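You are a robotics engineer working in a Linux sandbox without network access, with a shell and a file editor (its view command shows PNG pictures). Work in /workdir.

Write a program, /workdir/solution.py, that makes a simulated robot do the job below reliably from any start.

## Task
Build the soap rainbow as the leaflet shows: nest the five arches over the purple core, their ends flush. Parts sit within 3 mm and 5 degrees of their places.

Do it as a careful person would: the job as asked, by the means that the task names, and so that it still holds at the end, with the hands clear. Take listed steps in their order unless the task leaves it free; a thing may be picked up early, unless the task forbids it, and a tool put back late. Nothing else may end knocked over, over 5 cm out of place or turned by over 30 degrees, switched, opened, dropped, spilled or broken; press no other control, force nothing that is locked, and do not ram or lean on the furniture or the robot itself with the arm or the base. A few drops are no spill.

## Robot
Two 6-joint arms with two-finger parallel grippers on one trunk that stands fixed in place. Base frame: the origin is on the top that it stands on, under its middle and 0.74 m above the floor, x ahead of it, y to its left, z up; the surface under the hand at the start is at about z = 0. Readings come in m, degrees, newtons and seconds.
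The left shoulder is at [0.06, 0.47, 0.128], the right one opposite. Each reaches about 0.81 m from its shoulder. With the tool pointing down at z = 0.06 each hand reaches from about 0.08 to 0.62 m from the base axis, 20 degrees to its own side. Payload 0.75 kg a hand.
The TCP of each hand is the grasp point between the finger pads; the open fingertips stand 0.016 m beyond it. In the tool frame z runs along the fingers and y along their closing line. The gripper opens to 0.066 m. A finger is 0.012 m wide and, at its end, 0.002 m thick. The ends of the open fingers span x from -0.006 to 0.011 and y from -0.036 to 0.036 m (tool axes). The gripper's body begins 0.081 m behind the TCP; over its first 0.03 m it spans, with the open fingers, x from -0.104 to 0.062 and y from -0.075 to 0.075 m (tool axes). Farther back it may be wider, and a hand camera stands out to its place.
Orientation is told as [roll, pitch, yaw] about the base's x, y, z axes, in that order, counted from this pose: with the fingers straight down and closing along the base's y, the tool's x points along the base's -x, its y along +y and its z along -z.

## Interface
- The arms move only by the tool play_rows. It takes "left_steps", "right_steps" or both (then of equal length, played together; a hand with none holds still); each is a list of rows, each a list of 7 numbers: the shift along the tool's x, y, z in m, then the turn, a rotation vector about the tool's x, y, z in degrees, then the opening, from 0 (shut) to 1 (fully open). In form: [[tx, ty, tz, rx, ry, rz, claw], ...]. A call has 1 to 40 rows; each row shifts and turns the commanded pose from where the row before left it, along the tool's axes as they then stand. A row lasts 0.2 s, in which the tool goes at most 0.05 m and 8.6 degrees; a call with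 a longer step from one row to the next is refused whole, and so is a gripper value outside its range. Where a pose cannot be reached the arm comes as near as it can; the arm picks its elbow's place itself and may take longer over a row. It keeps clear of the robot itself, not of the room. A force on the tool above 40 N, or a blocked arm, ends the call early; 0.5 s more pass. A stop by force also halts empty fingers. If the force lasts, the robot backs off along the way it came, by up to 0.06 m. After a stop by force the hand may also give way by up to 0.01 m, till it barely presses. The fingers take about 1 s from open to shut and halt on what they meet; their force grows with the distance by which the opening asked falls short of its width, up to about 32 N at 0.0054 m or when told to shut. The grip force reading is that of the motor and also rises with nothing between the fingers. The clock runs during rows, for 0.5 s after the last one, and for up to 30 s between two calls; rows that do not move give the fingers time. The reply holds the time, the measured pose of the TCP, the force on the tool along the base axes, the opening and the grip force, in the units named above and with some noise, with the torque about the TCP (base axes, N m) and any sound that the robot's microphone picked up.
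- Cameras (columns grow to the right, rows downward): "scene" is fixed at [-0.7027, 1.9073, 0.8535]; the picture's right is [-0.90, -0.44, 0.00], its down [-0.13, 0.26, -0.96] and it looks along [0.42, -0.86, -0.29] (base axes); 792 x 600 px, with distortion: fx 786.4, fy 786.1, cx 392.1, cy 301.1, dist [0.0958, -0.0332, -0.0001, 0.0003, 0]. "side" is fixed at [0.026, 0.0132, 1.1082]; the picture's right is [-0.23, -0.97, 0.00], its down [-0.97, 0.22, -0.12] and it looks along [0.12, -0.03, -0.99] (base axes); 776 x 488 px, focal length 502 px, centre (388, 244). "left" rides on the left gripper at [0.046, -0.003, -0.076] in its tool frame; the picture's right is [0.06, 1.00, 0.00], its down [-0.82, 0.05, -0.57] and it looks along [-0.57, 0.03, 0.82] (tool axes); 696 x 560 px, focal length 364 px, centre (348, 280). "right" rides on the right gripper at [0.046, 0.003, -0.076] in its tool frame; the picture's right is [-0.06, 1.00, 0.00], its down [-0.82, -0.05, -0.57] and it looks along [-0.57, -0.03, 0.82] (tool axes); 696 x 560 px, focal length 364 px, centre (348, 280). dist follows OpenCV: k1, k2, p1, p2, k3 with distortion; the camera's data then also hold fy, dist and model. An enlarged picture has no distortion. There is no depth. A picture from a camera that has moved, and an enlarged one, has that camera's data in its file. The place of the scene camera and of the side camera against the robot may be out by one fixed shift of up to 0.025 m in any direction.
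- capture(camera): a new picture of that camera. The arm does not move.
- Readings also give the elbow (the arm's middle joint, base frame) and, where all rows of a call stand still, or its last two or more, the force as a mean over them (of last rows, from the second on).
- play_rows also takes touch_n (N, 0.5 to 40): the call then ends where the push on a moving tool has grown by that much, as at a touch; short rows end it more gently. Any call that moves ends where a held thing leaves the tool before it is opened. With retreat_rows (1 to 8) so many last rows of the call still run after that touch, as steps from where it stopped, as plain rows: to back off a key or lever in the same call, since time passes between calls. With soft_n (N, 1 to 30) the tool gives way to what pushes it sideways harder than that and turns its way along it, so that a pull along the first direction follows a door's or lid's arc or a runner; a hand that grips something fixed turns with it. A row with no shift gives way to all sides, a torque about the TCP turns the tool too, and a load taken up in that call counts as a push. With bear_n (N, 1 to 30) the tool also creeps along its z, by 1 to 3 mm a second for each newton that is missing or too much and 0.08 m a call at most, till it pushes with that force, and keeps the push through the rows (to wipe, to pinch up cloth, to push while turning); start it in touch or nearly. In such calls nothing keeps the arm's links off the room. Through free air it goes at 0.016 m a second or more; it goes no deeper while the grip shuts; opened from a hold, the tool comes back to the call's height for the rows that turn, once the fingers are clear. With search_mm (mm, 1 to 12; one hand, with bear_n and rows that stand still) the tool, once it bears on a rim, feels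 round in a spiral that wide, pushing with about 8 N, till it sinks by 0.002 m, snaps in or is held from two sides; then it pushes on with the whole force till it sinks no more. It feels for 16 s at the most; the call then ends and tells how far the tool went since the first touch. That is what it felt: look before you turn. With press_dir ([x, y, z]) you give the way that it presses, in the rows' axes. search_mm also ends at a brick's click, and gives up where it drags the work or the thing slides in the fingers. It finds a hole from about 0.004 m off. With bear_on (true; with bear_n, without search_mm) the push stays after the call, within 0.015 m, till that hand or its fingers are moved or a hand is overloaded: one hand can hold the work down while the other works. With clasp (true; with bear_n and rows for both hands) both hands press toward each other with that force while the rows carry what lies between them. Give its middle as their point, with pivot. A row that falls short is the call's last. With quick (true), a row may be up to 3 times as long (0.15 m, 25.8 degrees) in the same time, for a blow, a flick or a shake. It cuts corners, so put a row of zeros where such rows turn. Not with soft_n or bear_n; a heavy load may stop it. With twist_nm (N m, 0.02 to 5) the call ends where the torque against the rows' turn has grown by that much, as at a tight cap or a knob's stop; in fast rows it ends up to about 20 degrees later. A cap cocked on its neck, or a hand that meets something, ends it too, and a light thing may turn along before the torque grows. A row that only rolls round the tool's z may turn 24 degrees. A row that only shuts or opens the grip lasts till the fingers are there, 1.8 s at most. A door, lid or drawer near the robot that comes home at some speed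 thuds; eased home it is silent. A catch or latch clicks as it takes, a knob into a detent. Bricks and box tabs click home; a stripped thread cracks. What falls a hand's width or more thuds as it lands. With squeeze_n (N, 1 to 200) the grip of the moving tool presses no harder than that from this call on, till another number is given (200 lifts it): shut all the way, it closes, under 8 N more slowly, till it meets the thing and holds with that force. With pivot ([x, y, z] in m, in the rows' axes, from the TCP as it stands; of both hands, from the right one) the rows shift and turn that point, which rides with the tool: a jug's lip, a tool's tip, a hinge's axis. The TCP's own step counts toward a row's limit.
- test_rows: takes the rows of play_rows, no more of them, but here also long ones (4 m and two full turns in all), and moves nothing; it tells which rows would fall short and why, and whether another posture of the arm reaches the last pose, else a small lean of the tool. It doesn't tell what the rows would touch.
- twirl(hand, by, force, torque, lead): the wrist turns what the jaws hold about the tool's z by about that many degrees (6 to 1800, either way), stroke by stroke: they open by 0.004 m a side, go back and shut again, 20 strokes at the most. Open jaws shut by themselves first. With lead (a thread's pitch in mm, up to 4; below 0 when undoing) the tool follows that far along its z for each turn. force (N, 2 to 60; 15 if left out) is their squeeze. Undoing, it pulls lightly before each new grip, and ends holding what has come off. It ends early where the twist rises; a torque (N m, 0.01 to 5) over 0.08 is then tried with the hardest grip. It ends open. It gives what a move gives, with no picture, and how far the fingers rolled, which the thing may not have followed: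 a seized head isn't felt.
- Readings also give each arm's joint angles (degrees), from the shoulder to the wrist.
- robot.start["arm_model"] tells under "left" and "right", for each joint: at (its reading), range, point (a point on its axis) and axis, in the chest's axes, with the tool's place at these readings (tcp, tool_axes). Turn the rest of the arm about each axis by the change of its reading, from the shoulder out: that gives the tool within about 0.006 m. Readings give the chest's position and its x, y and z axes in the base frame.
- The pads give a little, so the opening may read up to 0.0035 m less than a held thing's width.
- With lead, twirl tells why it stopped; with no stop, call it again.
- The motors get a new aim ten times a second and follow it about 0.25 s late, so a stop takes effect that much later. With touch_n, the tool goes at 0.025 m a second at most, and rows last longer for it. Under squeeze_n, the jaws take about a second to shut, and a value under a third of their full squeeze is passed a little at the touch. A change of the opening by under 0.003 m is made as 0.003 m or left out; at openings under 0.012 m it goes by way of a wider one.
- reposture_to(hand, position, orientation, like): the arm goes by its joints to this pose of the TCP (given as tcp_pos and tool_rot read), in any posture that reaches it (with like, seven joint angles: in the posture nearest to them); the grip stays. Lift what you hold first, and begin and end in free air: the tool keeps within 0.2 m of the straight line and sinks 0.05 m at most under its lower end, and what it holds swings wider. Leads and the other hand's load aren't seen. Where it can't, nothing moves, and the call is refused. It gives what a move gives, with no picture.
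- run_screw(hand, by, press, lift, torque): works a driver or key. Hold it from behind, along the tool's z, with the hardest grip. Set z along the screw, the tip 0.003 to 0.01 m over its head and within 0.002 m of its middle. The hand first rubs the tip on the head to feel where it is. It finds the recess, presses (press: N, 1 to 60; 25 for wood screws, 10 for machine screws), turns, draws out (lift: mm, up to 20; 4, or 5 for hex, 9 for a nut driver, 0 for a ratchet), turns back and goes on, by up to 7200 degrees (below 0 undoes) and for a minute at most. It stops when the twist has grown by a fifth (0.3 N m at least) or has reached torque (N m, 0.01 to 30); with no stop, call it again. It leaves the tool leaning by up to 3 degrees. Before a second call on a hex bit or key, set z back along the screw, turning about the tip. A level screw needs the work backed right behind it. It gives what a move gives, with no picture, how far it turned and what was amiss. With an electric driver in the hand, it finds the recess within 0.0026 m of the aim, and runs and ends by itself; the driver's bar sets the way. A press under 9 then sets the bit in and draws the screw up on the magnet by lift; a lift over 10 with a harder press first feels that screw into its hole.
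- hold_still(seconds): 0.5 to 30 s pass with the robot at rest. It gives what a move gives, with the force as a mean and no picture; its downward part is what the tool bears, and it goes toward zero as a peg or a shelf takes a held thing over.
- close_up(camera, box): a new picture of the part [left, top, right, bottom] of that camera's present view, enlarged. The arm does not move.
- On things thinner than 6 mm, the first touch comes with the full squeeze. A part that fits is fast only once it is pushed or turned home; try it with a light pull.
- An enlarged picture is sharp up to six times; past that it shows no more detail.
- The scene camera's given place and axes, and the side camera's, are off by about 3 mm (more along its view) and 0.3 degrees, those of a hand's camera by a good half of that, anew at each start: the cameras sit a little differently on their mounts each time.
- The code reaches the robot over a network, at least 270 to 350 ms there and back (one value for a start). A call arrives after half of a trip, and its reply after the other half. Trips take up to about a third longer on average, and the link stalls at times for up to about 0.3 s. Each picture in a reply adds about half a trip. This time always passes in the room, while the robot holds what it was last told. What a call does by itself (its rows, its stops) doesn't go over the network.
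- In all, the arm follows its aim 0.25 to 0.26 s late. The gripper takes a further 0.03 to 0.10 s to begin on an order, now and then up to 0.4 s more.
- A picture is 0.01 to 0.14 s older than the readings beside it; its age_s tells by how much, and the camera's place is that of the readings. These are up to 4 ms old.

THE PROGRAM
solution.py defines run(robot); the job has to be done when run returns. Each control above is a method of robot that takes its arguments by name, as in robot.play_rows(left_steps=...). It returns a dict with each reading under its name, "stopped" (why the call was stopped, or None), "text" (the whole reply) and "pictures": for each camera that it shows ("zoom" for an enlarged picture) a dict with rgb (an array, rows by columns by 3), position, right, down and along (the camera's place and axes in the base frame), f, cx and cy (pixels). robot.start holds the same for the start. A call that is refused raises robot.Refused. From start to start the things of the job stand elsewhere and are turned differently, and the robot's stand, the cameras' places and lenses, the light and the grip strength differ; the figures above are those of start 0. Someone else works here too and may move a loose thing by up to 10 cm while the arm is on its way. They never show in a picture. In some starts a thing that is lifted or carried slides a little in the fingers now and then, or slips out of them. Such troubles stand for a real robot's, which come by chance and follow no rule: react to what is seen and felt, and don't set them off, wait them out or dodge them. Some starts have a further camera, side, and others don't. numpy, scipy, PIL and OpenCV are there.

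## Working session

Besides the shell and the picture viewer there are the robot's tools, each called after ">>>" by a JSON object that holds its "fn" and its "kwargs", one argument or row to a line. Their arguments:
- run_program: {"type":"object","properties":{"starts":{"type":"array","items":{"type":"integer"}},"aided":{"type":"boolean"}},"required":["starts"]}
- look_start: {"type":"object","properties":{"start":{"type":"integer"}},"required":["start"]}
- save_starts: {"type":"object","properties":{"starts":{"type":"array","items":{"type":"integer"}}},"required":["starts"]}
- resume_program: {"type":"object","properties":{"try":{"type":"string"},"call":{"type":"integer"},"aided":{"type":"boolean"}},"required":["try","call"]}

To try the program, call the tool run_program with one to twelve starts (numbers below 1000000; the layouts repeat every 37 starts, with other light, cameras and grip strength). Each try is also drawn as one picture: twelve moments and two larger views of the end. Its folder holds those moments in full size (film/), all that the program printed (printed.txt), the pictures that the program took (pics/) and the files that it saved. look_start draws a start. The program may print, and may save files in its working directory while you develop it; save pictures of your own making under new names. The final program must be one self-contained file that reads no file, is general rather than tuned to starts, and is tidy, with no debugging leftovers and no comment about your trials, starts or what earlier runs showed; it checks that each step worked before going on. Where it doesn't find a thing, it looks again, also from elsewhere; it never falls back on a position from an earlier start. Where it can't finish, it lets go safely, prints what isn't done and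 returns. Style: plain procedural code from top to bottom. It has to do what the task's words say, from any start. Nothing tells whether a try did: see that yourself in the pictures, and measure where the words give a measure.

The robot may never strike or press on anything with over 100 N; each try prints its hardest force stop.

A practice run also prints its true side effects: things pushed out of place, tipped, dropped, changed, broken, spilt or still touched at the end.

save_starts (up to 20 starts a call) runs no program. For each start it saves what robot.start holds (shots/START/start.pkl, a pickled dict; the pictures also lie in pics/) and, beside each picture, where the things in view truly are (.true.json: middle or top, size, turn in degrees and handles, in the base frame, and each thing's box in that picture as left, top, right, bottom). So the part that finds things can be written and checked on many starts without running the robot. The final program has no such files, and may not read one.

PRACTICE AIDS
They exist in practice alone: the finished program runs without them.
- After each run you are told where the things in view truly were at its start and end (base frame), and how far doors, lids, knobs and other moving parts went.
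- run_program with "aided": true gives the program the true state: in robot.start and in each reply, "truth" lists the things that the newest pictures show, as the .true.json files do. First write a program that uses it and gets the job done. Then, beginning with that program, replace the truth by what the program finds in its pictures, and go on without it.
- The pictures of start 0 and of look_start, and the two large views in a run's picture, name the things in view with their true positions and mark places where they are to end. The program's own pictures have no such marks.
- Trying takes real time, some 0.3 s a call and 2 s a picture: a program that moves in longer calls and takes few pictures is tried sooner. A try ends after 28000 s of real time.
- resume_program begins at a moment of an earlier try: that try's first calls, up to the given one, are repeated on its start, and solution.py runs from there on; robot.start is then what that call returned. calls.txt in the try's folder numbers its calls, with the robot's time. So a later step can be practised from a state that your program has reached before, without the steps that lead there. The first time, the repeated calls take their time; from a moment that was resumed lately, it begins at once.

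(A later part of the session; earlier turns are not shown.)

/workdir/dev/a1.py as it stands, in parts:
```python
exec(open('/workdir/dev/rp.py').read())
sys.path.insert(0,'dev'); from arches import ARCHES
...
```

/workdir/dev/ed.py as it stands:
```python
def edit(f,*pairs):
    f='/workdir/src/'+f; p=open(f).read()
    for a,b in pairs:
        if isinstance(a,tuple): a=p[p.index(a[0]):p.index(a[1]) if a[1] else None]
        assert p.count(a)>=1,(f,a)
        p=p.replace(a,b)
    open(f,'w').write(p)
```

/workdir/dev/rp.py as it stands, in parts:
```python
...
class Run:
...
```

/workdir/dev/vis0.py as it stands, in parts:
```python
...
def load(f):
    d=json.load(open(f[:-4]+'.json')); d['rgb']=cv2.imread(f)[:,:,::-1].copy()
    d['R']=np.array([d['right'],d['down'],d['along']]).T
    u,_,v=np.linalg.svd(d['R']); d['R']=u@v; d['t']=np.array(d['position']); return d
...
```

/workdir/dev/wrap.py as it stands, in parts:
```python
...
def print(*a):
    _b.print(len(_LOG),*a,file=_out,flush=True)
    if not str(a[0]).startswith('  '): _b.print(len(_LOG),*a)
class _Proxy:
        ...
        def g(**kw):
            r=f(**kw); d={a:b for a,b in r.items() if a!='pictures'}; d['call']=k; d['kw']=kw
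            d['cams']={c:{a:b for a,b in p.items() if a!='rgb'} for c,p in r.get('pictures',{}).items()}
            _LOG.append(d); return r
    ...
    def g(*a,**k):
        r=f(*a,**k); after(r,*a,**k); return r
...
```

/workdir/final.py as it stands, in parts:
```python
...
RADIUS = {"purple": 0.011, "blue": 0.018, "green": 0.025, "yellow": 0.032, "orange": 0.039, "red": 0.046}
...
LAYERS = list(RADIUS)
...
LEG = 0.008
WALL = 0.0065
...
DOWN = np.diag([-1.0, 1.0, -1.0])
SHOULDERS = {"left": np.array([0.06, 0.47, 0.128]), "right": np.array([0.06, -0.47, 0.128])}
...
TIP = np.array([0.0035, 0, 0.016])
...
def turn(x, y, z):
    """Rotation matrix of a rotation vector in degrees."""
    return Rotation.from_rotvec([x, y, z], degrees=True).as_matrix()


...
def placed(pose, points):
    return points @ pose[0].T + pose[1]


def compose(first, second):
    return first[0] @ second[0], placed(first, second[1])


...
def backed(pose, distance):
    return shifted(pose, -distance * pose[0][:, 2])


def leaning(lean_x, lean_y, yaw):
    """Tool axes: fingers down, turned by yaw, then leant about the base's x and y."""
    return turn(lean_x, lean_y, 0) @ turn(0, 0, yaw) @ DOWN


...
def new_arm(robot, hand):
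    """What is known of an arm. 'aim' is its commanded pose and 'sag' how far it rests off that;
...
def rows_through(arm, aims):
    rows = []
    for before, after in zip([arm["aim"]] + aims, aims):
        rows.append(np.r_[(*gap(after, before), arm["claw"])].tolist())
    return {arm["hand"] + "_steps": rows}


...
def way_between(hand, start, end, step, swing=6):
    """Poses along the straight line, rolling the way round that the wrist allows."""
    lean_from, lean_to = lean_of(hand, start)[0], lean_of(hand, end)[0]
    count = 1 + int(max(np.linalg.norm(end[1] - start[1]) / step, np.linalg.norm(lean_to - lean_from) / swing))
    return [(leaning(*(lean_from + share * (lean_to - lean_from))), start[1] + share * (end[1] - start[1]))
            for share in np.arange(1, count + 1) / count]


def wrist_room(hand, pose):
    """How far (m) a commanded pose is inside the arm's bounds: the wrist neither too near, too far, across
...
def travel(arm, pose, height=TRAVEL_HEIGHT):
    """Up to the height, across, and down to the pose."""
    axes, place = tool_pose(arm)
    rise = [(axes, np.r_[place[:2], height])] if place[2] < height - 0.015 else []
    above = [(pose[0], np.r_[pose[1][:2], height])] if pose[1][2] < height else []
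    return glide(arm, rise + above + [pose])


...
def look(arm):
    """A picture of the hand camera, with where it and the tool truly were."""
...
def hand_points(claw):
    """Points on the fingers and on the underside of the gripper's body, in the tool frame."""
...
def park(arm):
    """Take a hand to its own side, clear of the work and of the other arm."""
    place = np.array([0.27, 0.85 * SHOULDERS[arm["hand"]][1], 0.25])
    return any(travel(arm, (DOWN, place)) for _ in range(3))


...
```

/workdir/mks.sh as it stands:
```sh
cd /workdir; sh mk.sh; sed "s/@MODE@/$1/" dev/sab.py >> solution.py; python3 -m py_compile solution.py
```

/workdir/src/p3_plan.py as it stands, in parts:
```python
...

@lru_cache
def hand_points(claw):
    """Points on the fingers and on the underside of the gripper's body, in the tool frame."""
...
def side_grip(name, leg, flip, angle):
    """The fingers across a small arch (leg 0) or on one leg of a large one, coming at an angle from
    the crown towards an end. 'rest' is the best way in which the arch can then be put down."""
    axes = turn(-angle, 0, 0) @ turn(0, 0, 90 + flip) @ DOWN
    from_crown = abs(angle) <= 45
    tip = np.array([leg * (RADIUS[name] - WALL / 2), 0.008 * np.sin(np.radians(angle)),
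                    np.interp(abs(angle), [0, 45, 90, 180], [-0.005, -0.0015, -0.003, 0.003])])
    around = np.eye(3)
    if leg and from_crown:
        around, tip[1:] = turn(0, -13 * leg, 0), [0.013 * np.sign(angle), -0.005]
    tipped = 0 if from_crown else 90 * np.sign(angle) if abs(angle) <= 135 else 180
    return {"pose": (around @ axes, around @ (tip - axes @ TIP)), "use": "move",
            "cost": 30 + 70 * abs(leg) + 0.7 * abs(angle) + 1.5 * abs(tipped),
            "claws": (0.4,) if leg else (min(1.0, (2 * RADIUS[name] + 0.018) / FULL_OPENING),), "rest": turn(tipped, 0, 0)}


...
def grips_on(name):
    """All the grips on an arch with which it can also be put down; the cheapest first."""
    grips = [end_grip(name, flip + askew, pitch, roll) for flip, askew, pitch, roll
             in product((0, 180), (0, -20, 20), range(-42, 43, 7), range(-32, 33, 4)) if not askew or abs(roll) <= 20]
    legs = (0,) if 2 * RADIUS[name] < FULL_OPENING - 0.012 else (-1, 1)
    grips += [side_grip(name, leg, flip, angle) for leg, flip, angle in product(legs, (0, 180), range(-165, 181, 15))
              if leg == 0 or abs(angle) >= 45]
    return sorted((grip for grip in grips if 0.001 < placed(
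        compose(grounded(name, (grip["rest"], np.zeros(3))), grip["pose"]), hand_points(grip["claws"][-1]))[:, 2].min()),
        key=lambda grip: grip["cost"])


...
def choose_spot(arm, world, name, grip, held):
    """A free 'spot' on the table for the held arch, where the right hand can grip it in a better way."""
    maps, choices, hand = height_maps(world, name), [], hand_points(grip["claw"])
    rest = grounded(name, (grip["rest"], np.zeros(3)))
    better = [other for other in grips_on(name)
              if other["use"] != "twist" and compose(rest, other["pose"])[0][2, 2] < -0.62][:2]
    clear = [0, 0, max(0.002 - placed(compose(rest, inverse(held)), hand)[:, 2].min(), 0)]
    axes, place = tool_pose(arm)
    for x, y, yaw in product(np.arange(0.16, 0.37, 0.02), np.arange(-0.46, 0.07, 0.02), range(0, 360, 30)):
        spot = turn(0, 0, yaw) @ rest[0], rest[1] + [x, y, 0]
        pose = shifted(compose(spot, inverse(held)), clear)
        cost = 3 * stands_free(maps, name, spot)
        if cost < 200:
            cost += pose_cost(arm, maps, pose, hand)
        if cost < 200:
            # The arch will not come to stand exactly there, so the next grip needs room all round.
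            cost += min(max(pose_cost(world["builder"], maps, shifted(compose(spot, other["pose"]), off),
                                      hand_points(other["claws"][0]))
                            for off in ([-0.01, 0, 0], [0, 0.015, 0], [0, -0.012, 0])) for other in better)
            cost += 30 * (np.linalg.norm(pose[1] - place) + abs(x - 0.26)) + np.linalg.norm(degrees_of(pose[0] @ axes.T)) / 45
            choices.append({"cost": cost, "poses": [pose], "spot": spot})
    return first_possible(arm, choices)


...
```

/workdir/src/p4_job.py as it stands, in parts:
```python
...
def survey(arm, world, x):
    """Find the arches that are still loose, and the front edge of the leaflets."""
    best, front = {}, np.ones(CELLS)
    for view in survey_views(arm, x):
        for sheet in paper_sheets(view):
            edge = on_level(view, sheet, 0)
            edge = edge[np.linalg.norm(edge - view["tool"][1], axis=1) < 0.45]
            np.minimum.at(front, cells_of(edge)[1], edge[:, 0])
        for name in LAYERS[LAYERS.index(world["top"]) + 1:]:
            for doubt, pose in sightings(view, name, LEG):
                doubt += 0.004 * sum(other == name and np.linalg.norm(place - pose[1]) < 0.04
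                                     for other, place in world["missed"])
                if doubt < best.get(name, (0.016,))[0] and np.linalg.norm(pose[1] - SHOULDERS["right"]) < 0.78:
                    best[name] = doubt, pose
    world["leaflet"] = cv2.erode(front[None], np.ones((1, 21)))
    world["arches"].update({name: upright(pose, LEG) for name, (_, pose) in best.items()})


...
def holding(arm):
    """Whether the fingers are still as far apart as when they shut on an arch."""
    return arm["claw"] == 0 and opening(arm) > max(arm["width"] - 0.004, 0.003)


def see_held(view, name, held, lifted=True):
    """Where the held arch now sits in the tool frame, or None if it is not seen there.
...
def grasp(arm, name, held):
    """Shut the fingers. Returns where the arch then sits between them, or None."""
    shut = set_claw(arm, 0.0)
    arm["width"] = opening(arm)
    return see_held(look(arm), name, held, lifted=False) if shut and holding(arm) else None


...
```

View /workdir/v/s.png

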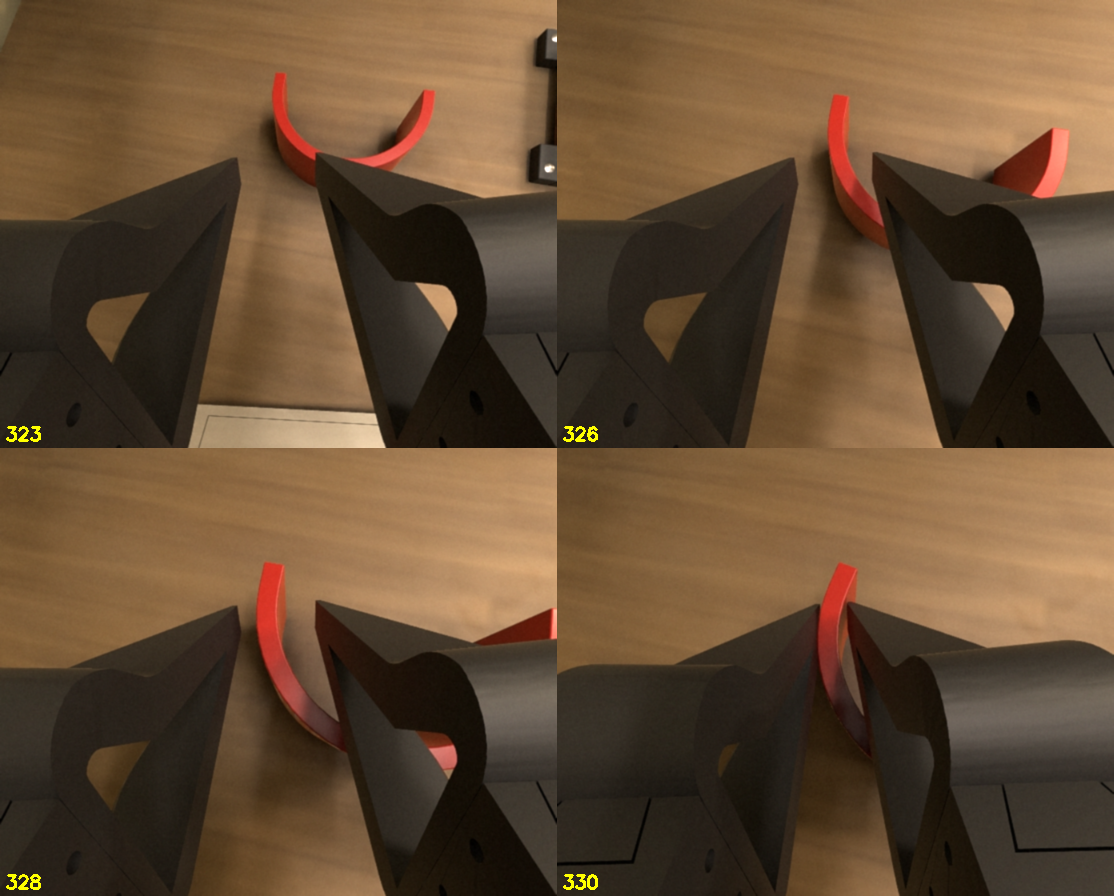

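```bash
cd /workdir && cat > /tmp/e3.py <<'E'
import sys; sys.path.insert(0,'/workdir/dev')
from ed import edit
edit('p3_plan.py',
('''        around, tip[1:] = turn(0, -13 * leg, 0), [0.013 * np.sign(angle), -0.005]''','''        around, tip[1:] = turn(0, -19 * leg, 0), [0.0155 * np.sign(angle), -0.01]'''),
('"claws": (0.4,) if leg','"claws": (0.55,) if leg'),
('''@lru_cache
def grips_on''','''def foot_grip(name, leg, flip):
    """A finger on each end of one foot, to lay an arch that leans on its side down on its back."""
    axes = turn(0, 135 * leg, 0) @ turn(0, 0, flip) @ DOWN
    return {"pose": (axes, [leg * (RADIUS[name] - WALL / 2), 0, -LEG / 2] + axes @ ([0, 0, 0.007] - TIP)),
            "use": "move", "cost": 420, "claws": (1.0, 0.85), "rest": turn(180, 0, 0)}


@lru_cache
def grips_on'''),
('''              if leg == 0 or abs(angle) >= 45]
''','''              if leg == 0 or abs(angle) >= 45]
    grips += [foot_grip(name, leg, flip) for leg, flip in product((-1, 1), (0, 180))]
'''),
(('    better = [other','    clear = ['),'''    better = [other for other in grips_on(name)
              if other["use"] != "twist" and compose(rest, other["pose"])[0][2, 2] < -0.62]
    better = [other for other in better if other["cost"] == better[0]["cost"]]
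'''))
edit('p4_job.py',
('''    return see_held(look(arm), name, held, lifted=False) if shut and holding(arm) else None''','''    return (see_held(look(arm), name, held, lifted=False) or held) if shut and holding(arm) else None'''),
('(0.016,))[0]','(0.022,))[0]'))
E
python3 /tmp/e3.py && sh mks.sh end && cat > /tmp/t.py <<'E'
exec(open('/workdir/dev/rp.py').read())
for n in LAYERS[1:]:
    print(n,[(round(g['cost']),np.round(-g['pose'][0][:,2],2).tolist(),round(g['pose'][0][2,0],1)) for g in grips_on(n) if (abs(g['pose'][0][0,1])>.9 and 60<g['cost']<140) or g['cost']==420])
E
python3 /tmp/t.py | sed 's/np.float64//g'
```

```text
blue [(62, [-0.0, -0.71, 0.71], (-0.7)), (62, [-0.0, 0.71, 0.71], (-0.7)), (420, [-0.71, -0.0, -0.71], (-0.7)), (420, [-0.71, -0.0, -0.71], (0.7)), (420, [0.71, -0.0, -0.71], (0.7)), (420, [0.71, -0.0, -0.71], (-0.7))]
green [(62, [-0.0, -0.71, 0.71], (-0.7)), (62, [-0.0, 0.71, 0.71], (-0.7)), (420, [-0.71, -0.0, -0.71], (-0.7)), (420, [-0.71, -0.0, -0.71], (0.7)), (420, [0.71, -0.0, -0.71], (0.7)), (420, [0.71, -0.0, -0.71], (-0.7))]
yellow [(420, [-0.71, -0.0, -0.71], (-0.7)), (420, [-0.71, -0.0, -0.71], (0.7)), (420, [0.71, -0.0, -0.71], (0.7)), (420, [0.71, -0.0, -0.71], (-0.7))]
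orange [(420, [-0.71, -0.0, -0.71], (-0.7)), (420, [-0.71, -0.0, -0.71], (0.7)), (420, [0.71, -0.0, -0.71], (0.7)), (420, [0.71, -0.0, -0.71], (-0.7))]
red [(132, [0.23, -0.71, 0.67], (-0.7)), (132, [0.23, 0.71, 0.67], (-0.7)), (132, [-0.23, -0.71, 0.67], (-0.7)), (132, [-0.23, 0.71, 0.67], (-0.7)), (420, [-0.71, -0.0, -0.71], (-0.7)), (420, [-0.71, -0.0, -0.71], (0.7)), (420, [0.71, -0.0, -0.71], (0.7)), (420, [0.71, -0.0, -0.71], (-0.7))]
```

>>> {"fn": "run_program", "kwargs": {
  "starts": [32,33,34],
  "aided": true
}}

```text
start 32: the program ran to its end; ended at 1106 s after 379 calls; force stops 0; side effects: none; picture: runs/020_start32/film.png
truly, at the start (base frame, m): blue soap arch middle [0.321, 0.093, 0.013], turned -18.0 degrees; green soap arch middle [0.372, -0.088, 0.017], turned -90.0 degrees; yellow soap arch middle [0.069, -0.166, 0.02], turned -76.0 degrees; orange soap arch middle [0.351, -0.313, 0.024], turned -75.0 degrees; red soap arch middle [0.215, 0.057, 0.027], turned -177.0 degrees; rainbow mould middle [0.24, -0.1, 0.02], turned -90.0 degrees; clamp frame middle [0.29, 0.188, 0.004], turned 0.0 degrees; rainbow leaflet middle [0.531, -0.15, 0.133], turned -92.0 degrees; teal letter block middle [0.315, 0.27, 0.021], turned -90.0 degrees; letter rack middle [0.315, 0.36, 0.006], turned -90.0 degrees; stamp leaflet middle [0.529, 0.36, 0.133], turned -90.0 degrees; soap stamp body middle [0.217, 0.36, 0.02], turned -90.0 degrees
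truly, at the end (base frame, m): blue soap arch middle [0.241, -0.099, 0.033], turned -90.0 degrees; green soap arch middle [0.239, -0.098, 0.037], turned -90.0 degrees; yellow soap arch middle [0.24, -0.098, 0.04], turned -91.0 degrees; orange soap arch middle [0.24, -0.098, 0.044], turned 90.0 degrees; red soap arch middle [0.24, -0.098, 0.047], turned -90.0 degrees; soap stamp body middle [0.217, 0.36, 0.02], turned -90.0 degrees; letter rack middle [0.315, 0.36, 0.006], turned -90.0 degrees; teal letter block middle [0.315, 0.27, 0.021], turned -90.0 degrees; stamp leaflet middle [0.529, 0.36, 0.133], turned -90.0 degrees; clamp frame middle [0.29, 0.188, 0.004], turned 0.0 degrees; rainbow mould middle [0.24, -0.099, 0.02], turned -90.0 degrees; rainbow leaflet middle [0.531, -0.15, 0.133], turned -92.0 degrees
73 The blue arch is not where it should be; looking for it.
86 The blue arch is not where it should be; looking for it.
141 The green arch is not where it should be; looking for it.
217 The yellow arch is not where it should be; looking for it.
277 The orange arch is not where it should be; looking for it.
336 The red arch is not where it should be; looking for it.
378 The rainbow is built.

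start 33: the program ran to its end; ended at 1262 s after 579 calls; force stops 0; side effects: none; picture: runs/020_start33/film.png
truly, at the start (base frame, m): blue soap arch middle [0.286, -0.288, 0.013], turned 15.0 degrees; green soap arch middle [0.165, 0.117, 0.017], turned -86.0 degrees; yellow soap arch middle [0.108, 0.033, 0.02], turned 65.0 degrees; orange soap arch middle [0.083, -0.094, 0.024], turned 140.0 degrees; red soap arch middle [0.353, -0.034, 0.027], turned -48.0 degrees; clamp frame middle [0.29, 0.188, 0.004], turned 0.0 degrees; rainbow mould middle [0.24, -0.1, 0.02], turned -90.0 degrees; teal letter block middle [0.315, 0.27, 0.021], turned -90.0 degrees; rainbow leaflet middle [0.536, -0.15, 0.133], turned -83.0 degrees; red letter block middle [0.315, 0.3, 0.021], turned -90.0 degrees; yellow letter block middle [0.315, 0.33, 0.021], turned -90.0 degrees; blue letter block middle [0.315, 0.36, 0.021], turned -90.0 degrees; letter rack middle [0.315, 0.36, 0.006], turned -90.0 degrees; stamp leaflet middle [0.529, 0.36, 0.133], turned -90.0 degrees; orange letter block middle [0.315, 0.39, 0.021], turned -90.0 degrees; soap stamp body middle [0.217, 0.36, 0.02], turned -90.0 degrees
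truly, at the end (base frame, m): blue soap arch middle [0.238, -0.1, 0.033], turned 90.0 degrees; green soap arch middle [0.239, -0.1, 0.037], turned 90.0 degrees; yellow soap arch middle [0.238, -0.101, 0.04], turned 90.0 degrees; orange soap arch middle [0.239, -0.101, 0.044], turned -90.0 degrees; red soap arch middle [0.239, -0.101, 0.047], turned 90.0 degrees; orange letter block middle [0.315, 0.39, 0.021], turned -90.0 degrees; purple letter block middle [0.315, 0.42, 0.021], turned -90.0 degrees; blue letter block middle [0.315, 0.36, 0.021], turned -90.0 degrees; green letter block middle [0.315, 0.45, 0.021], turned -90.0 degrees; yellow letter block middle [0.315, 0.33, 0.021], turned -90.0 degrees; soap stamp body middle [0.217, 0.36, 0.02], turned -90.0 degrees; letter rack middle [0.315, 0.36, 0.006], turned -90.0 degrees; red letter block middle [0.315, 0.3, 0.021], turned -90.0 degrees; teal letter block middle [0.315, 0.27, 0.021], turned -90.0 degrees; stamp leaflet middle [0.529, 0.36, 0.133], turned -90.0 degrees; clamp frame middle [0.29, 0.188, 0.004], turned 0.0 degrees
43 The blue arch is not where it should be; looking for it.
112 move cut short: stopped in row 6 (right hand): the held thing left the tool; the commanded pose is now the measured one
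114 The green arch is not where it should be; looking for it.
202 move cut short: stopped in row 21 (right hand): the held thing left the tool; the commanded pose is now the measured one
204 The yellow arch is not where it should be; looking for it.
285 The orange arch is not where it should be; looking for it.
539 move cut short: stopped in row 6 (right hand): the held thing left the tool; the commanded pose is now the measured one
541 The red arch is not where it should be; looking for it.
578 The rainbow is built.

start 34: the program ran to its end; ended at 1564 s after 2774 calls; force stops 0; side effects: none; picture: runs/020_start34/film.png
truly, at the start (base frame, m): blue soap arch middle [0.242, -0.345, 0.013], turned 92.0 degrees; green soap arch middle [0.085, -0.062, 0.017], turned -80.0 degrees; yellow soap arch middle [0.224, -0.031, 0.02], turned -152.0 degrees; orange soap arch middle [0.116, -0.198, 0.024], turned 150.0 degrees; red soap arch middle [0.334, -0.019, 0.027], turned 33.0 degrees; green letter block middle [0.315, 0.35, 0.021], turned -90.0 degrees; rainbow leaflet middle [0.544, -0.28, 0.133], turned -89.0 degrees; purple letter block middle [0.315, 0.32, 0.021], turned -90.0 degrees; stamp leaflet middle [0.529, 0.26, 0.133], turned -90.0 degrees; orange letter block middle [0.315, 0.29, 0.021], turned -90.0 degrees; rainbow mould middle [0.24, -0.2, 0.02], turned -90.0 degrees; blue letter block middle [0.315, 0.26, 0.021], turned -90.0 degrees; letter rack middle [0.315, 0.26, 0.006], turned -90.0 degrees; yellow letter block middle [0.315, 0.23, 0.021], turned -90.0 degrees; red letter block middle [0.315, 0.2, 0.021], turned -90.0 degrees; soap stamp body middle [0.217, 0.26, 0.02], turned -90.0 degrees
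truly, at the end (base frame, m): blue soap arch middle [0.24, -0.199, 0.033], turned 90.0 degrees; green soap arch middle [0.24, -0.199, 0.037], turned 90.0 degrees; yellow soap arch middle [0.152, -0.366, 0.02], turned -38.0 degrees; orange soap arch middle [0.116, -0.198, 0.024], turned 150.0 degrees; red soap arch middle [0.334, -0.019, 0.027], turned 33.0 degrees; green letter block middle [0.315, 0.35, 0.021], turned -90.0 degrees; purple letter block middle [0.315, 0.32, 0.021], turned -90.0 degrees; orange letter block middle [0.315, 0.29, 0.021], turned -90.0 degrees; blue letter block middle [0.315, 0.26, 0.021], turned -90.0 degrees; soap stamp body middle [0.217, 0.26, 0.02], turned -90.0 degrees; letter rack middle [0.315, 0.26, 0.006], turned -90.0 degrees; yellow letter block middle [0.315, 0.23, 0.021], turned -90.0 degrees; rainbow mould middle [0.24, -0.199, 0.02], turned -90.0 degrees; red letter block middle [0.315, 0.2, 0.021], turned -90.0 degrees; teal letter block middle [0.315, 0.17, 0.021], turned -90.0 degrees; stamp leaflet middle [0.529, 0.26, 0.133], turned -90.0 degrees
46 The blue arch is not where it should be; looking for it.
104 The green arch is not where it should be; looking for it.
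153 The green arch is not where it should be; looking for it.
229 The yellow arch is not where it should be; looking for it.
398 The yellow arch is not where it should be; looking for it.
567 The yellow arch is not where it should be; looking for it.
736 The yellow arch is not where it should be; looking for it.
905 The yellow arch is not where it should be; looking for it.
1074 The yellow arch is not where it should be; looking for it.
1243 The yellow arch is not where it should be; looking for it.
1412 The yellow arch is not where it should be; looking for it.
1581 The yellow arch is not where it should be; looking for it.
1750 The yellow arch is not where it should be; looking for it.
1919 The yellow arch is not where it should be; looking for it.
2088 The yellow arch is not where it should be; looking for it.
2257 The yellow arch is not where it should be; looking for it.
2426 The yellow arch is not where it should be; looking for it.
2595 The yellow arch is not where it should be; looking for it.
2764 The yellow arch is not where it should be; looking for it.
2773 Not done: yellow, orange, red not nested.
```

```bash
cd /workdir && cat > dev/f.sh <<'E'
awk -v a=$2 -v b=$3 '$1>=a && $1<=b' /workdir/runs/$1/dev.txt | grep -v 'not where\|   nest' | sed 's/\.0\b//g' | awk '{k=$0; sub(/^[0-9]+ /,"",k)} k!=p{print} {p=k}' | cut -c1-150
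E
grep -h -A3 DROP runs/020_*/dev.txt | grep ' any' | cut -c1-140| sed 's/\.0\b//g'; sh dev/f.sh 020_start34 215 400; sh dev/f.sh 020_start33 280 520; python3 - <<'E'
exec(open('/workdir/dev/rp.py').read())
import collections
for name,a,b in (('020_start34',238,320),('020_start33',290,500)):
    r=Run(name); c=[d['text'][:260] for d in r.log[a:b] if d['call']=='test_rows']
    print(len(c)); [print('  ',x) for x in c[:2]+c[40:41]]
E
```

```text
82   any blue ([156, -287, 10], 'yaw140 up[0, 0, 1]') ([0.157, -0.287, 0.013], 138, 0)
150   any green ([261, -337, 13], 'yaw-133 up[0.06, -0, 1]') ([0.262, -0.335, 0.017], -133, 0)
226   any yellow ([156, -299, 16], 'yaw119 up[0, 0.03, 1]') ([0.158, -0.291, 0.02], 119, 0)
286   any orange ([325, -368, 25], 'yaw-170 up[0.06, 0.01, 1]') ([0.328, -0.365, 0.024], 10, 0)
345   any red ([220, -378, 28], 'yaw118 up[0, 0, 1]') ([0.222, -0.372, 0.027], 119, 0)
52   any blue ([148, -214, 15], 'yaw37 up[0, 0, 1]') ([0.152, -0.216, 0.013], 41, 0)
123   any green ([259, 35, 17], 'yaw-87 up[-0, 0, 1]') ([0.259, 0.039, 0.017], -88, 0)
213   any yellow ([217, -351, 21], 'yaw60 up[0, 0, 1]') ([0.218, -0.353, 0.02], 60, 0)
294   any orange ([185, -369, 25], 'yaw102 up[0.05, -0.05, 1]') ([0.177, -0.377, 0.024], -77, 0)
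550   any red ([350, -44, 29], 'yaw-50 up[-0, 0, 1]') ([0.347, -0.039, 0.027], -49, 0)
55   any blue ([202, -371, 13], 'yaw-93 up[-0, 0, 1]') ([0.2, -0.366, 0.013], 88, 0)
162   any green ([265, -373, 14], 'yaw35 up[-0.04, 0.02, 1]') ([0.264, -0.369, 0.017], 35, 0)
238   any yellow ([157, -370, 21], 'yaw141 up[-0.02, 0.02, 1]') ([0.152, -0.366, 0.02], -38, 0)
215   again yellow ([230, -33, 17], 'yaw27 up[-0.01, -0, 1]') ([0.224, -0.031, 0.02], -152, 0)
217   again yellow ([229, -33, 17], 'yaw27 up[-0.01, -0, 1]') ([0.224, -0.031, 0.02], -152, 0)
221   again yellow ([229, -33, 17], 'yaw27 up[-0.01, 0, 1]') ([0.224, -0.031, 0.02], -152, 0)
223   held yellow ([0.8, 3, 0], [0.1, -0.2, -0.2]) 0.0444 ([0.223, -0.028, 0.02], -153, 0)
224   DROP yellow [159, -377, 42] yaw144 up[0, 0.77, 0.64]
238   any yellow ([157, -370, 21], 'yaw141 up[-0.02, 0.02, 1]') ([0.152, -0.366, 0.02], -38, 0)
318   grip yellow r None
294   any orange ([185, -369, 25], 'yaw102 up[0.05, -0.05, 1]') ([0.177, -0.377, 0.024], -77, 0)
295   grip orange r ('move', 40, 'lean', [-21, -4, -78], 'd', [0.36, -0, 0.93], 'close', [-0, -1, 0], 1)
298   again orange ([169, -381, 24], 'yaw103 up[0.02, 0.02, 1]') ([0.177, -0.377, 0.024], -77, 0)
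336   grip orange r ('twist', 100, 'lean', [-27, 5, -97], 'd', [0.44, -0.16, 0.88], 'close', [-0.3, -0.9, 0], 1)
338   again orange ([167, -379, 23], 'yaw102 up[0, 0.04, 1]') ([0.177, -0.377, 0.024], -77, 0)
342   again orange ([169, -379, 23], 'yaw101 up[0, 0.04, 1]') ([0.177, -0.377, 0.024], -77, 0)
346   again orange ([171, -379, 23], 'yaw101 up[0, 0.03, 1]') ([0.177, -0.377, 0.024], -77, 0)
359   grip orange r ('move', 55, 'lean', [-18, 13, 75], 'd', [-0.35, 0.14, 0.92], 'close', [-0, -1, 0.1], 1)
370   again orange ([171, -377, 24], 'yaw-89 up[-0, -0.01, 1]') ([0.178, -0.381, 0.024], -88, 0)
425   grip orange r ('twist', 95, 'lean', [-20, 7, 71], 'd', [-0.34, 0.12, 0.93], 'close', [-0.3, -0.9, 0], 1)
427   again orange ([170, -378, 24], 'yaw-89 up[0, -0.02, 1]') ([0.178, -0.381, 0.024], -88, 0)
430   again orange ([171, -379, 23], 'yaw-89 up[-0, -0.02, 1]') ([0.178, -0.381, 0.024], -88, 0)
432   again orange ([172, -380, 23], 'yaw-89 up[-0.01, -0.01, 1]') ([0.178, -0.381, 0.024], -88, 0)
437   grip orange r ('move', 40, 'lean', [-20, 8, 68], 'd', [0.36, -0, 0.93], 'close', [0, 1, 0], 1)
440   again orange ([173, -381, 23], 'yaw83 up[0, 0.02, 1]') ([0.182, -0.383, 0.024], -96, 0)
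472   grip orange r ('move', 62, 'lean', [-33, 14, 81], 'd', [0.57, -0.14, 0.81], 'close', [0.1, 1, 0.1], 1)
474   again orange ([172, -381, 23], 'yaw83 up[-0, 0.03, 1]') ([0.182, -0.383, 0.024], -96, 0)
477   again orange ([173, -382, 23], 'yaw82 up[-0, 0.03, 1]') ([0.182, -0.383, 0.024], -96, 0)
481   again orange ([174, -383, 23], 'yaw82 up[0.02, 0.02, 1]') ([0.182, -0.383, 0.024], -96, 0)
485   again orange ([174, -383, 23], 'yaw82 up[-0, 0.02, 1]') ([0.182, -0.383, 0.024], -96, 0)
489   again orange ([174, -383, 23], 'yaw82 up[0.02, 0.02, 1]') ([0.182, -0.383, 0.024], -96, 0)
491   held orange ([0.5, 0.8, 0], [-0.1, -0.6, -0]) 0.0448 ([0.181, -0.383, 0.024], -96, 0)
492   spot orange (3, [260, -380, 8], 'yaw90 up[0, 0, 1]', [-36, 8, 87])
495   held orange ([10.8, -3.5, 2.5], [-5.3, -17.7, -4]) 0.0448 ([0.264, -0.375, 0.043], -91, 18)
500   grip orange r ('nest', 0, 'lean', [0, 0, 90], 'd', [-0, -0, 1], 'close', [0, 1, 0], 1)
503   again orange ([267, -374, 24], 'yaw92 up[-0.01, -0.01, 1]') ([0.268, -0.379, 0.024], -88, 0)
506   again orange ([266, -376, 24], 'yaw91 up[-0.01, -0.02, 1]') ([0.268, -0.379, 0.024], -88, 0)
508   again orange ([266, -377, 24], 'yaw91 up[-0.01, -0.02, 1]') ([0.268, -0.379, 0.024], -88, 0)
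510   held orange ([-0.2, 1.9, -0.2], [0, 0.3, 0.3]) 0.0444 ([0.266, -0.379, 0.024], -88, 0)
516   held orange ([0, 0.1, -0.2], [0.1, 0.9, -0]) 0.0444 ([0.24, -0.1, 0.091], -90, 2)
520   held orange ([-0.1, -0.1, 0], [-0.2, -0.6, 0]) 0.0444 ([0.239, -0.102, 0.059], -90, 3)
82
   right hand would fall short: row 5 (row 5: the arm would meet the robot's body; short by 0.047 m and 0.0 degrees; no clear posture reaches the last pose from here)
   right hand would fall short: row 5 (row 5: the arm would meet the robot's body; short by 0.047 m and 0.0 degrees; no clear posture reaches the last pose from here)
   right hand would fall short: row 4, 5, 6, 7, 8 (row 4: the arm would meet the robot's body; short by 0.038 m and 0.0 degrees; another posture of the arm reaches the last pose)
149
   every row is in reach
   every row is in reach
   right hand would fall short: row 7 (row 7: the arm would meet the robot's body; short by 0.044 m and 0.0 degrees; no clear posture reaches the last pose from here; it does with the tool turned by [-9.0, 11.0, -4.0] degrees about the base axes)
```

```bash
cd /workdir && ls runs/020_start34/film | head -20; python3 - <<'E'
import cv2,glob
f=sorted(glob.glob('/workdir/runs/020_start33/film/*'))
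print(f)
im=cv2.imread('/workdir/runs/020_start34/film.png'); print(im.shape)
cv2.imwrite('/workdir/v/s.png',im[400:])
E
```

```text
00_0s.png
01_51s.png
02_88s.png
03_160s.png
04_240s.png
05_381s.png
06_535s.png
07_774s.png
08_903s.png
09_1113s.png
10_1299s.png
11_1564s.png
['/workdir/runs/020_start33/film/00_0s.png', '/workdir/runs/020_start33/film/01_36s.png', '/workdir/runs/020_start33/film/02_76s.png', '/workdir/runs/020_start33/film/03_136s.png', '/workdir/runs/020_start33/film/04_211s.png', '/workdir/runs/020_start33/film/05_299s.png', '/workdir/runs/020_start33/film/06_426s.png', '/workdir/runs/020_start33/film/07_590s.png', '/workdir/runs/020_start33/film/08_780s.png', '/workdir/runs/020_start33/film/09_966s.png', '/workdir/runs/020_start33/film/10_1131s.png', '/workdir/runs/020_start33/film/11_1262s.png']
(1000, 1280, 3)
```

View /workdir/v/s.png

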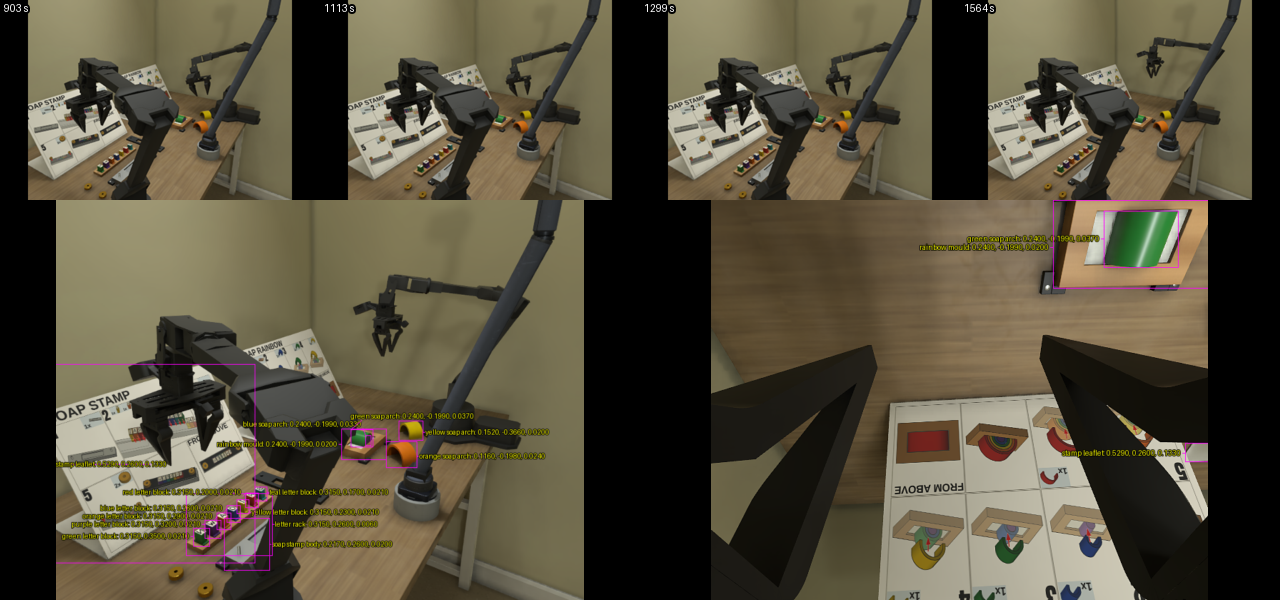

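```bash
cd /workdir && cat final.py > solution.py && cat >> solution.py <<'E'

import pickle
def run(robot):
    arm=new_arm(robot,'right'); park(new_arm(robot,'left')); travel(arm,(leaning(0,0,45),np.array([.28,-.25,.16])))
    rng=np.random.default_rng(1); out=[]
    for i in range(900):
        az=rng.uniform(-5,105); z=rng.choice([rng.uniform(.025,.07),rng.uniform(.025,.07),rng.uniform(.07,.2)])
        A=turn(0,0,az); lean=A@[rng.uniform(-30,30),rng.uniform(-5,48),0]; roll=rng.uniform(-140,140)
        if np.linalg.norm(lean)>52: continue
        axes=leaning(lean[0],lean[1],az+roll); P=lambda r:(axes,np.r_[SHOULDERS['right'][:2]+A[:2,0]*r,z])
        aims=way_between('right',arm['aim'],P(.3),.1,30); n=len(aims)
        aims+=[P(r) for r in np.arange(.29,.045,-.01)]
        t=robot.test_rows(**rows_through(arm,aims))['text']
        out.append(dict(az=az,z=z,axes=axes,roll=roll,n=n,text=t))
    pickle.dump(out,open('body.pkl','wb'))
E
```

```text
(no output)
```

>>> {"fn": "run_program", "kwargs": {
  "starts": [34],
  "aided": true
}}

```text
start 34: the program ran to its end; ended at 274 s after 895 calls; force stops 0; side effects: none; picture: runs/021_start34/film.png
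truly, at the start (base frame, m): blue soap arch middle [0.242, -0.345, 0.013], turned 92.0 degrees; green soap arch middle [0.085, -0.062, 0.017], turned -80.0 degrees; yellow soap arch middle [0.224, -0.031, 0.02], turned -152.0 degrees; orange soap arch middle [0.116, -0.198, 0.024], turned 150.0 degrees; red soap arch middle [0.334, -0.019, 0.027], turned 33.0 degrees; green letter block middle [0.315, 0.35, 0.021], turned -90.0 degrees; rainbow leaflet middle [0.544, -0.28, 0.133], turned -89.0 degrees; purple letter block middle [0.315, 0.32, 0.021], turned -90.0 degrees; stamp leaflet middle [0.529, 0.26, 0.133], turned -90.0 degrees; orange letter block middle [0.315, 0.29, 0.021], turned -90.0 degrees; rainbow mould middle [0.24, -0.2, 0.02], turned -90.0 degrees; blue letter block middle [0.315, 0.26, 0.021], turned -90.0 degrees; letter rack middle [0.315, 0.26, 0.006], turned -90.0 degrees; yellow letter block middle [0.315, 0.23, 0.021], turned -90.0 degrees; red letter block middle [0.315, 0.2, 0.021], turned -90.0 degrees; soap stamp body middle [0.217, 0.26, 0.02], turned -90.0 degrees
truly, at the end (base frame, m): blue soap arch middle [0.242, -0.345, 0.013], turned 92.0 degrees; green soap arch middle [0.085, -0.062, 0.017], turned -80.0 degrees; yellow soap arch middle [0.224, -0.031, 0.02], turned -152.0 degrees; orange soap arch middle [0.116, -0.198, 0.024], turned 150.0 degrees; red soap arch middle [0.334, -0.019, 0.027], turned 33.0 degrees; rainbow mould middle [0.24, -0.2, 0.02], turned -90.0 degrees; green letter block middle [0.315, 0.35, 0.021], turned -90.0 degrees; purple letter block middle [0.315, 0.32, 0.021], turned -90.0 degrees; orange letter block middle [0.315, 0.29, 0.021], turned -90.0 degrees; blue letter block middle [0.315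, 0.26, 0.021], turned -90.0 degrees; rainbow leaflet middle [0.544, -0.28, 0.133], turned -89.0 degrees; soap stamp body middle [0.217, 0.26, 0.02], turned -90.0 degrees; letter rack middle [0.315, 0.26, 0.006], turned -90.0 degrees; yellow letter block middle [0.315, 0.23, 0.021], turned -90.0 degrees; red letter block middle [0.315, 0.2, 0.021], turned -90.0 degrees; teal letter block middle [0.315, 0.17, 0.021], turned -90.0 degrees
```

```bash
cd /workdir && cat > dev/body.py <<'E'
exec(open('/workdir/dev/rp.py').read())
import re,collections
D=pickle.load(open('/workdir/runs/021_start34/body.pkl','rb')); S=[]
for d in D:
    m=re.search(r'\(row (\d+): (.*?); short by (\S+) m',d['text'])
    if m: d['r']=.3-.01*(int(m[1])-d['n']); d['why']=m[2]; d['short']=float(m[3])
    else: d['r']=.04; d['why']='ok'; d['short']=0
    d['P']=lambda r,d=d:(d['axes'],np.r_[SHOULDERS['right'][:2]+turn(0,0,d['az'])[:2,0]*r,d['z']])
if __name__=='__main__':
    print(collections.Counter(d['why'] for d in D))
    for d in D[:6]: print(d['text'][:250])
    for why in set(d['why'] for d in D):
        E=[d for d in D if d['why']==why and d['r']<.3]
        if len(E)>3: print(why,len(E),'room at first failing row',np.percentile([wrist_room('right',d['P'](d['r'])) for d in E],[0,5,25,50,75,95,100])*1e3,'short',np.percentile([d['short'] for d in E],[5,50,95]))
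E
python3 dev/body.py
```

```text
Counter({"the arm would meet the robot's body": 834, 'ok': 58, 'joint 6 at its end (1 is at the shoulder)': 1})
right hand would fall short: row 19, 20, 21, 22, 23, 24, 25, 26, 27 (row 19: the arm would meet the robot's body; short by 0.01 m and 0.0 degrees; no clear posture reaches the last pose from here)
right hand would fall short: row 18, 19, 20, 21, 22, 23, 24, 25, 26, 27 (row 18: the arm would meet the robot's body; short by 0.009 m and 0.0 degrees; no clear posture reaches the last pose from here)
right hand would fall short: row 20, 21, 22, 23, 24, 25, 26, 27 (row 20: the arm would meet the robot's body; short by 0.004 m and 0.0 degrees; no clear posture reaches the last pose from here)
right hand would fall short: row 4, 5, 6, 7, 8, 9, 10, 11, 12, 13, 14, 15, 16, 17, 18, 19, 20, 21, 22, 23, 24, 25, 26, 27, 28, 29, 30, 31, 32 (row 4: the arm would meet the robot's body; short by 0.03 m and 19.0 degrees; no clear posture reaches the 
right hand would fall short: row 20, 21, 22, 23, 24, 25, 26, 27 (row 20: the arm would meet the robot's body; short by 0.004 m and 0.0 degrees; no clear posture reaches the last pose from here)
right hand would fall short: row 19, 20, 21, 22, 23, 24, 25, 26, 27, 28, 29 (row 19: the arm would meet the robot's body; short by 0.01 m and 0.0 degrees; no clear posture reaches the last pose from here)
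ok 58 room at first failing row [-134.83 -126.6  -107.82  -88.02  -60.82  -49.38  -46.78] short [0. 0. 0.]
the arm would meet the robot's body 600 room at first failing row [-176.78  -80.4   -21.24    1.2    22.07   43.67   52.07] short [0.   0.01 0.01]
```

```bash
cd /workdir && cat > /tmp/t.py <<'E'
__name__='x'
exec(open('/workdir/dev/body.py').read())
E=[d for d in D if 'body' in d['why'] and d['r']<.285]
print(len(E), [(a,sum(a<=d['az']<a+20 and d['r']>=.285 for d in D)) for a in range(-5,105,20)])
E=[d for d in E if d['az']<70]
im=np.full((900,1300,3),255,np.uint8)
sh=SHOULDERS['right']
for d in E:
    p=d['P'](d['r']+d['short']); d['p']=p
    d['body']=np.linalg.norm((backed(p,.11)[1]-sh)[:2]); d['wr']=np.linalg.norm((backed(p,.2)[1]-sh)[:2]); d['tcp']=d['r']+d['short']
    col=(255,0,0) if d['z']<.07 else (0,0,255)
    cv2.circle(im,(int(325+d['roll']*2),int(440-d['body']*1600)),2,col,-1)
    cv2.circle(im,(int(975+d['roll']*2),int(440-d['tcp']*1600)),2,col,-1)
    inl=np.degrees(np.arcsin(-p[0][:2,2]@turn(0,0,d['az'])[:2,0]))
    cv2.circle(im,(int(100+inl*10),int(890-d['body']*1600)),2,col,-1)
    cv2.circle(im,(int(750+d['az']*7),int(890-d['body']*1600)),2,col,-1)
for y0 in(440,890):
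    for v in (.05,.1,.15,.2,.25): cv2.line(im,(0,int(y0-v*1600)),(1300,int(y0-v*1600)),(200,200,200)); cv2.putText(im,str(v),(0,int(y0-v*1600)),0,.4,(0,0,0))
cv2.imwrite('/workdir/v/s.png',im)
E
python3 /tmp/t.py
```

```text
599 [(-5, 0), (15, 0), (35, 0), (55, 33), (75, 120), (95, 82)]
```

View /workdir/v/s.png

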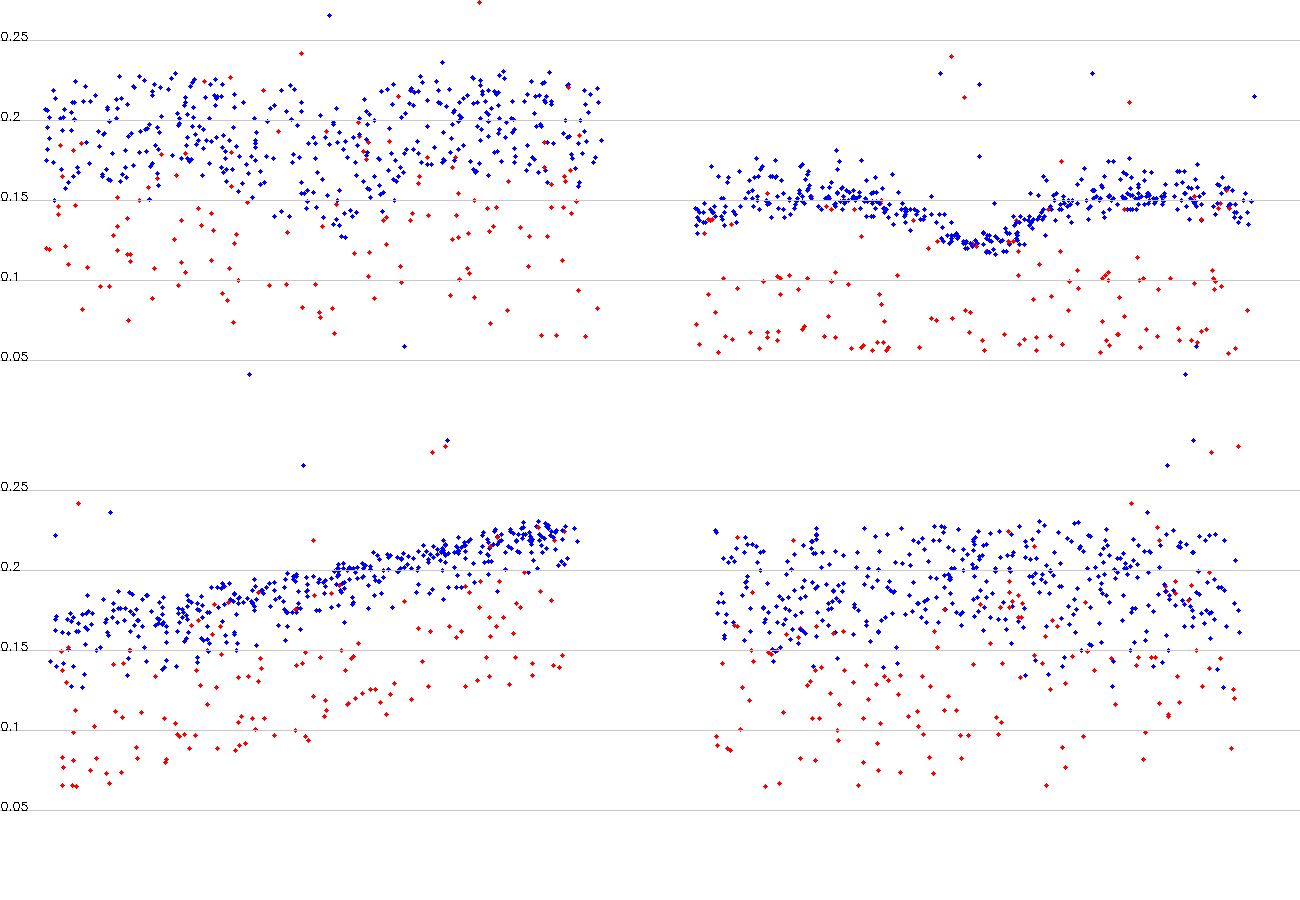

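```bash
cd /workdir && cat > /tmp/t.py <<'E'
__name__='x'
exec(open('/workdir/dev/body.py').read())
E=[d for d in D if ('body' in d['why'] and d['r']<.285 and d['az']<60)]
sh=SHOULDERS['right']; H=hand_points(1.0)
rs=np.arange(.29,.04,-.002)
def bound(d,rad,top,body,out):
    for r in rs:
        p=d['P'](r); pts=placed(p,H); low=pts[pts[:,2]<top]
        if len(low) and np.linalg.norm(low[:,:2]-sh[:2],axis=1).min()<rad: break
        if np.linalg.norm((backed(p,.11)[1]-sh)[:2])<body or np.linalg.norm((backed(p,.2)[1]-sh)[:2])<out: break
    return r
for rad,top,body,out in((0,0,.17,.165),(.112,.08,.17,.165),(.116,.08,.17,.165),(.116,.06,.17,.165),(.116,.09,.17,.165),(.112,.09,.17,.165),(.116,.09,.15,.165),(.116,.09,0,.165)):
    e=np.array([bound(d,rad,top,body,out)-(d['r']+d['short']) for d in E])*1e3; low=np.array([d['z']<.07 for d in E])
    print(rad,top,body,out,'low',np.percentile(e[low],[0,2,10,50,90,100]),'high',np.percentile(e[~low],[0,2,10,50,90]))
E
python3 /tmp/t.py
```

```text
0 0 0.17 0.165 low [-98.  -58.  -50.9 -23.    8.9  44. ] high [-74.   -53.58 -14.7   37.    88.8 ]
0.112 0.08 0.17 0.165 low [-96.  -7.  -4.  -0.  10.  44.] high [-74.  -29.5  -2.   37.   88.8]
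0.116 0.08 0.17 0.165 low [-92.    -2.78  -0.     4.    13.    44.  ] high [-74.   -27.18   1.    37.    88.8 ]
0.116 0.06 0.17 0.165 low [-92.   -47.78 -23.9    2.    12.    44.  ] high [-74.   -49.32 -14.7   37.    88.8 ]
0.116 0.09 0.17 0.165 low [-92.    -1.78  -0.     6.    14.9   44.  ] high [-74.    1.    4.   38.   88.8]
0.112 0.09 0.17 0.165 low [-96.  -6.  -4.   2.  12.  44.] high [-74.   -3.   -0.   37.5  88.8]
0.116 0.09 0.15 0.165 low [-92.  -2.  -0.   5.  12.  34.] high [-96.   -10.16   2.    21.5   71.9 ]
0.116 0.09 0 0.165 low [-92.  -2.  -0.   5.  12.  34.] high [-104.    -41.32  -17.9     9.5    68.9 ]
```

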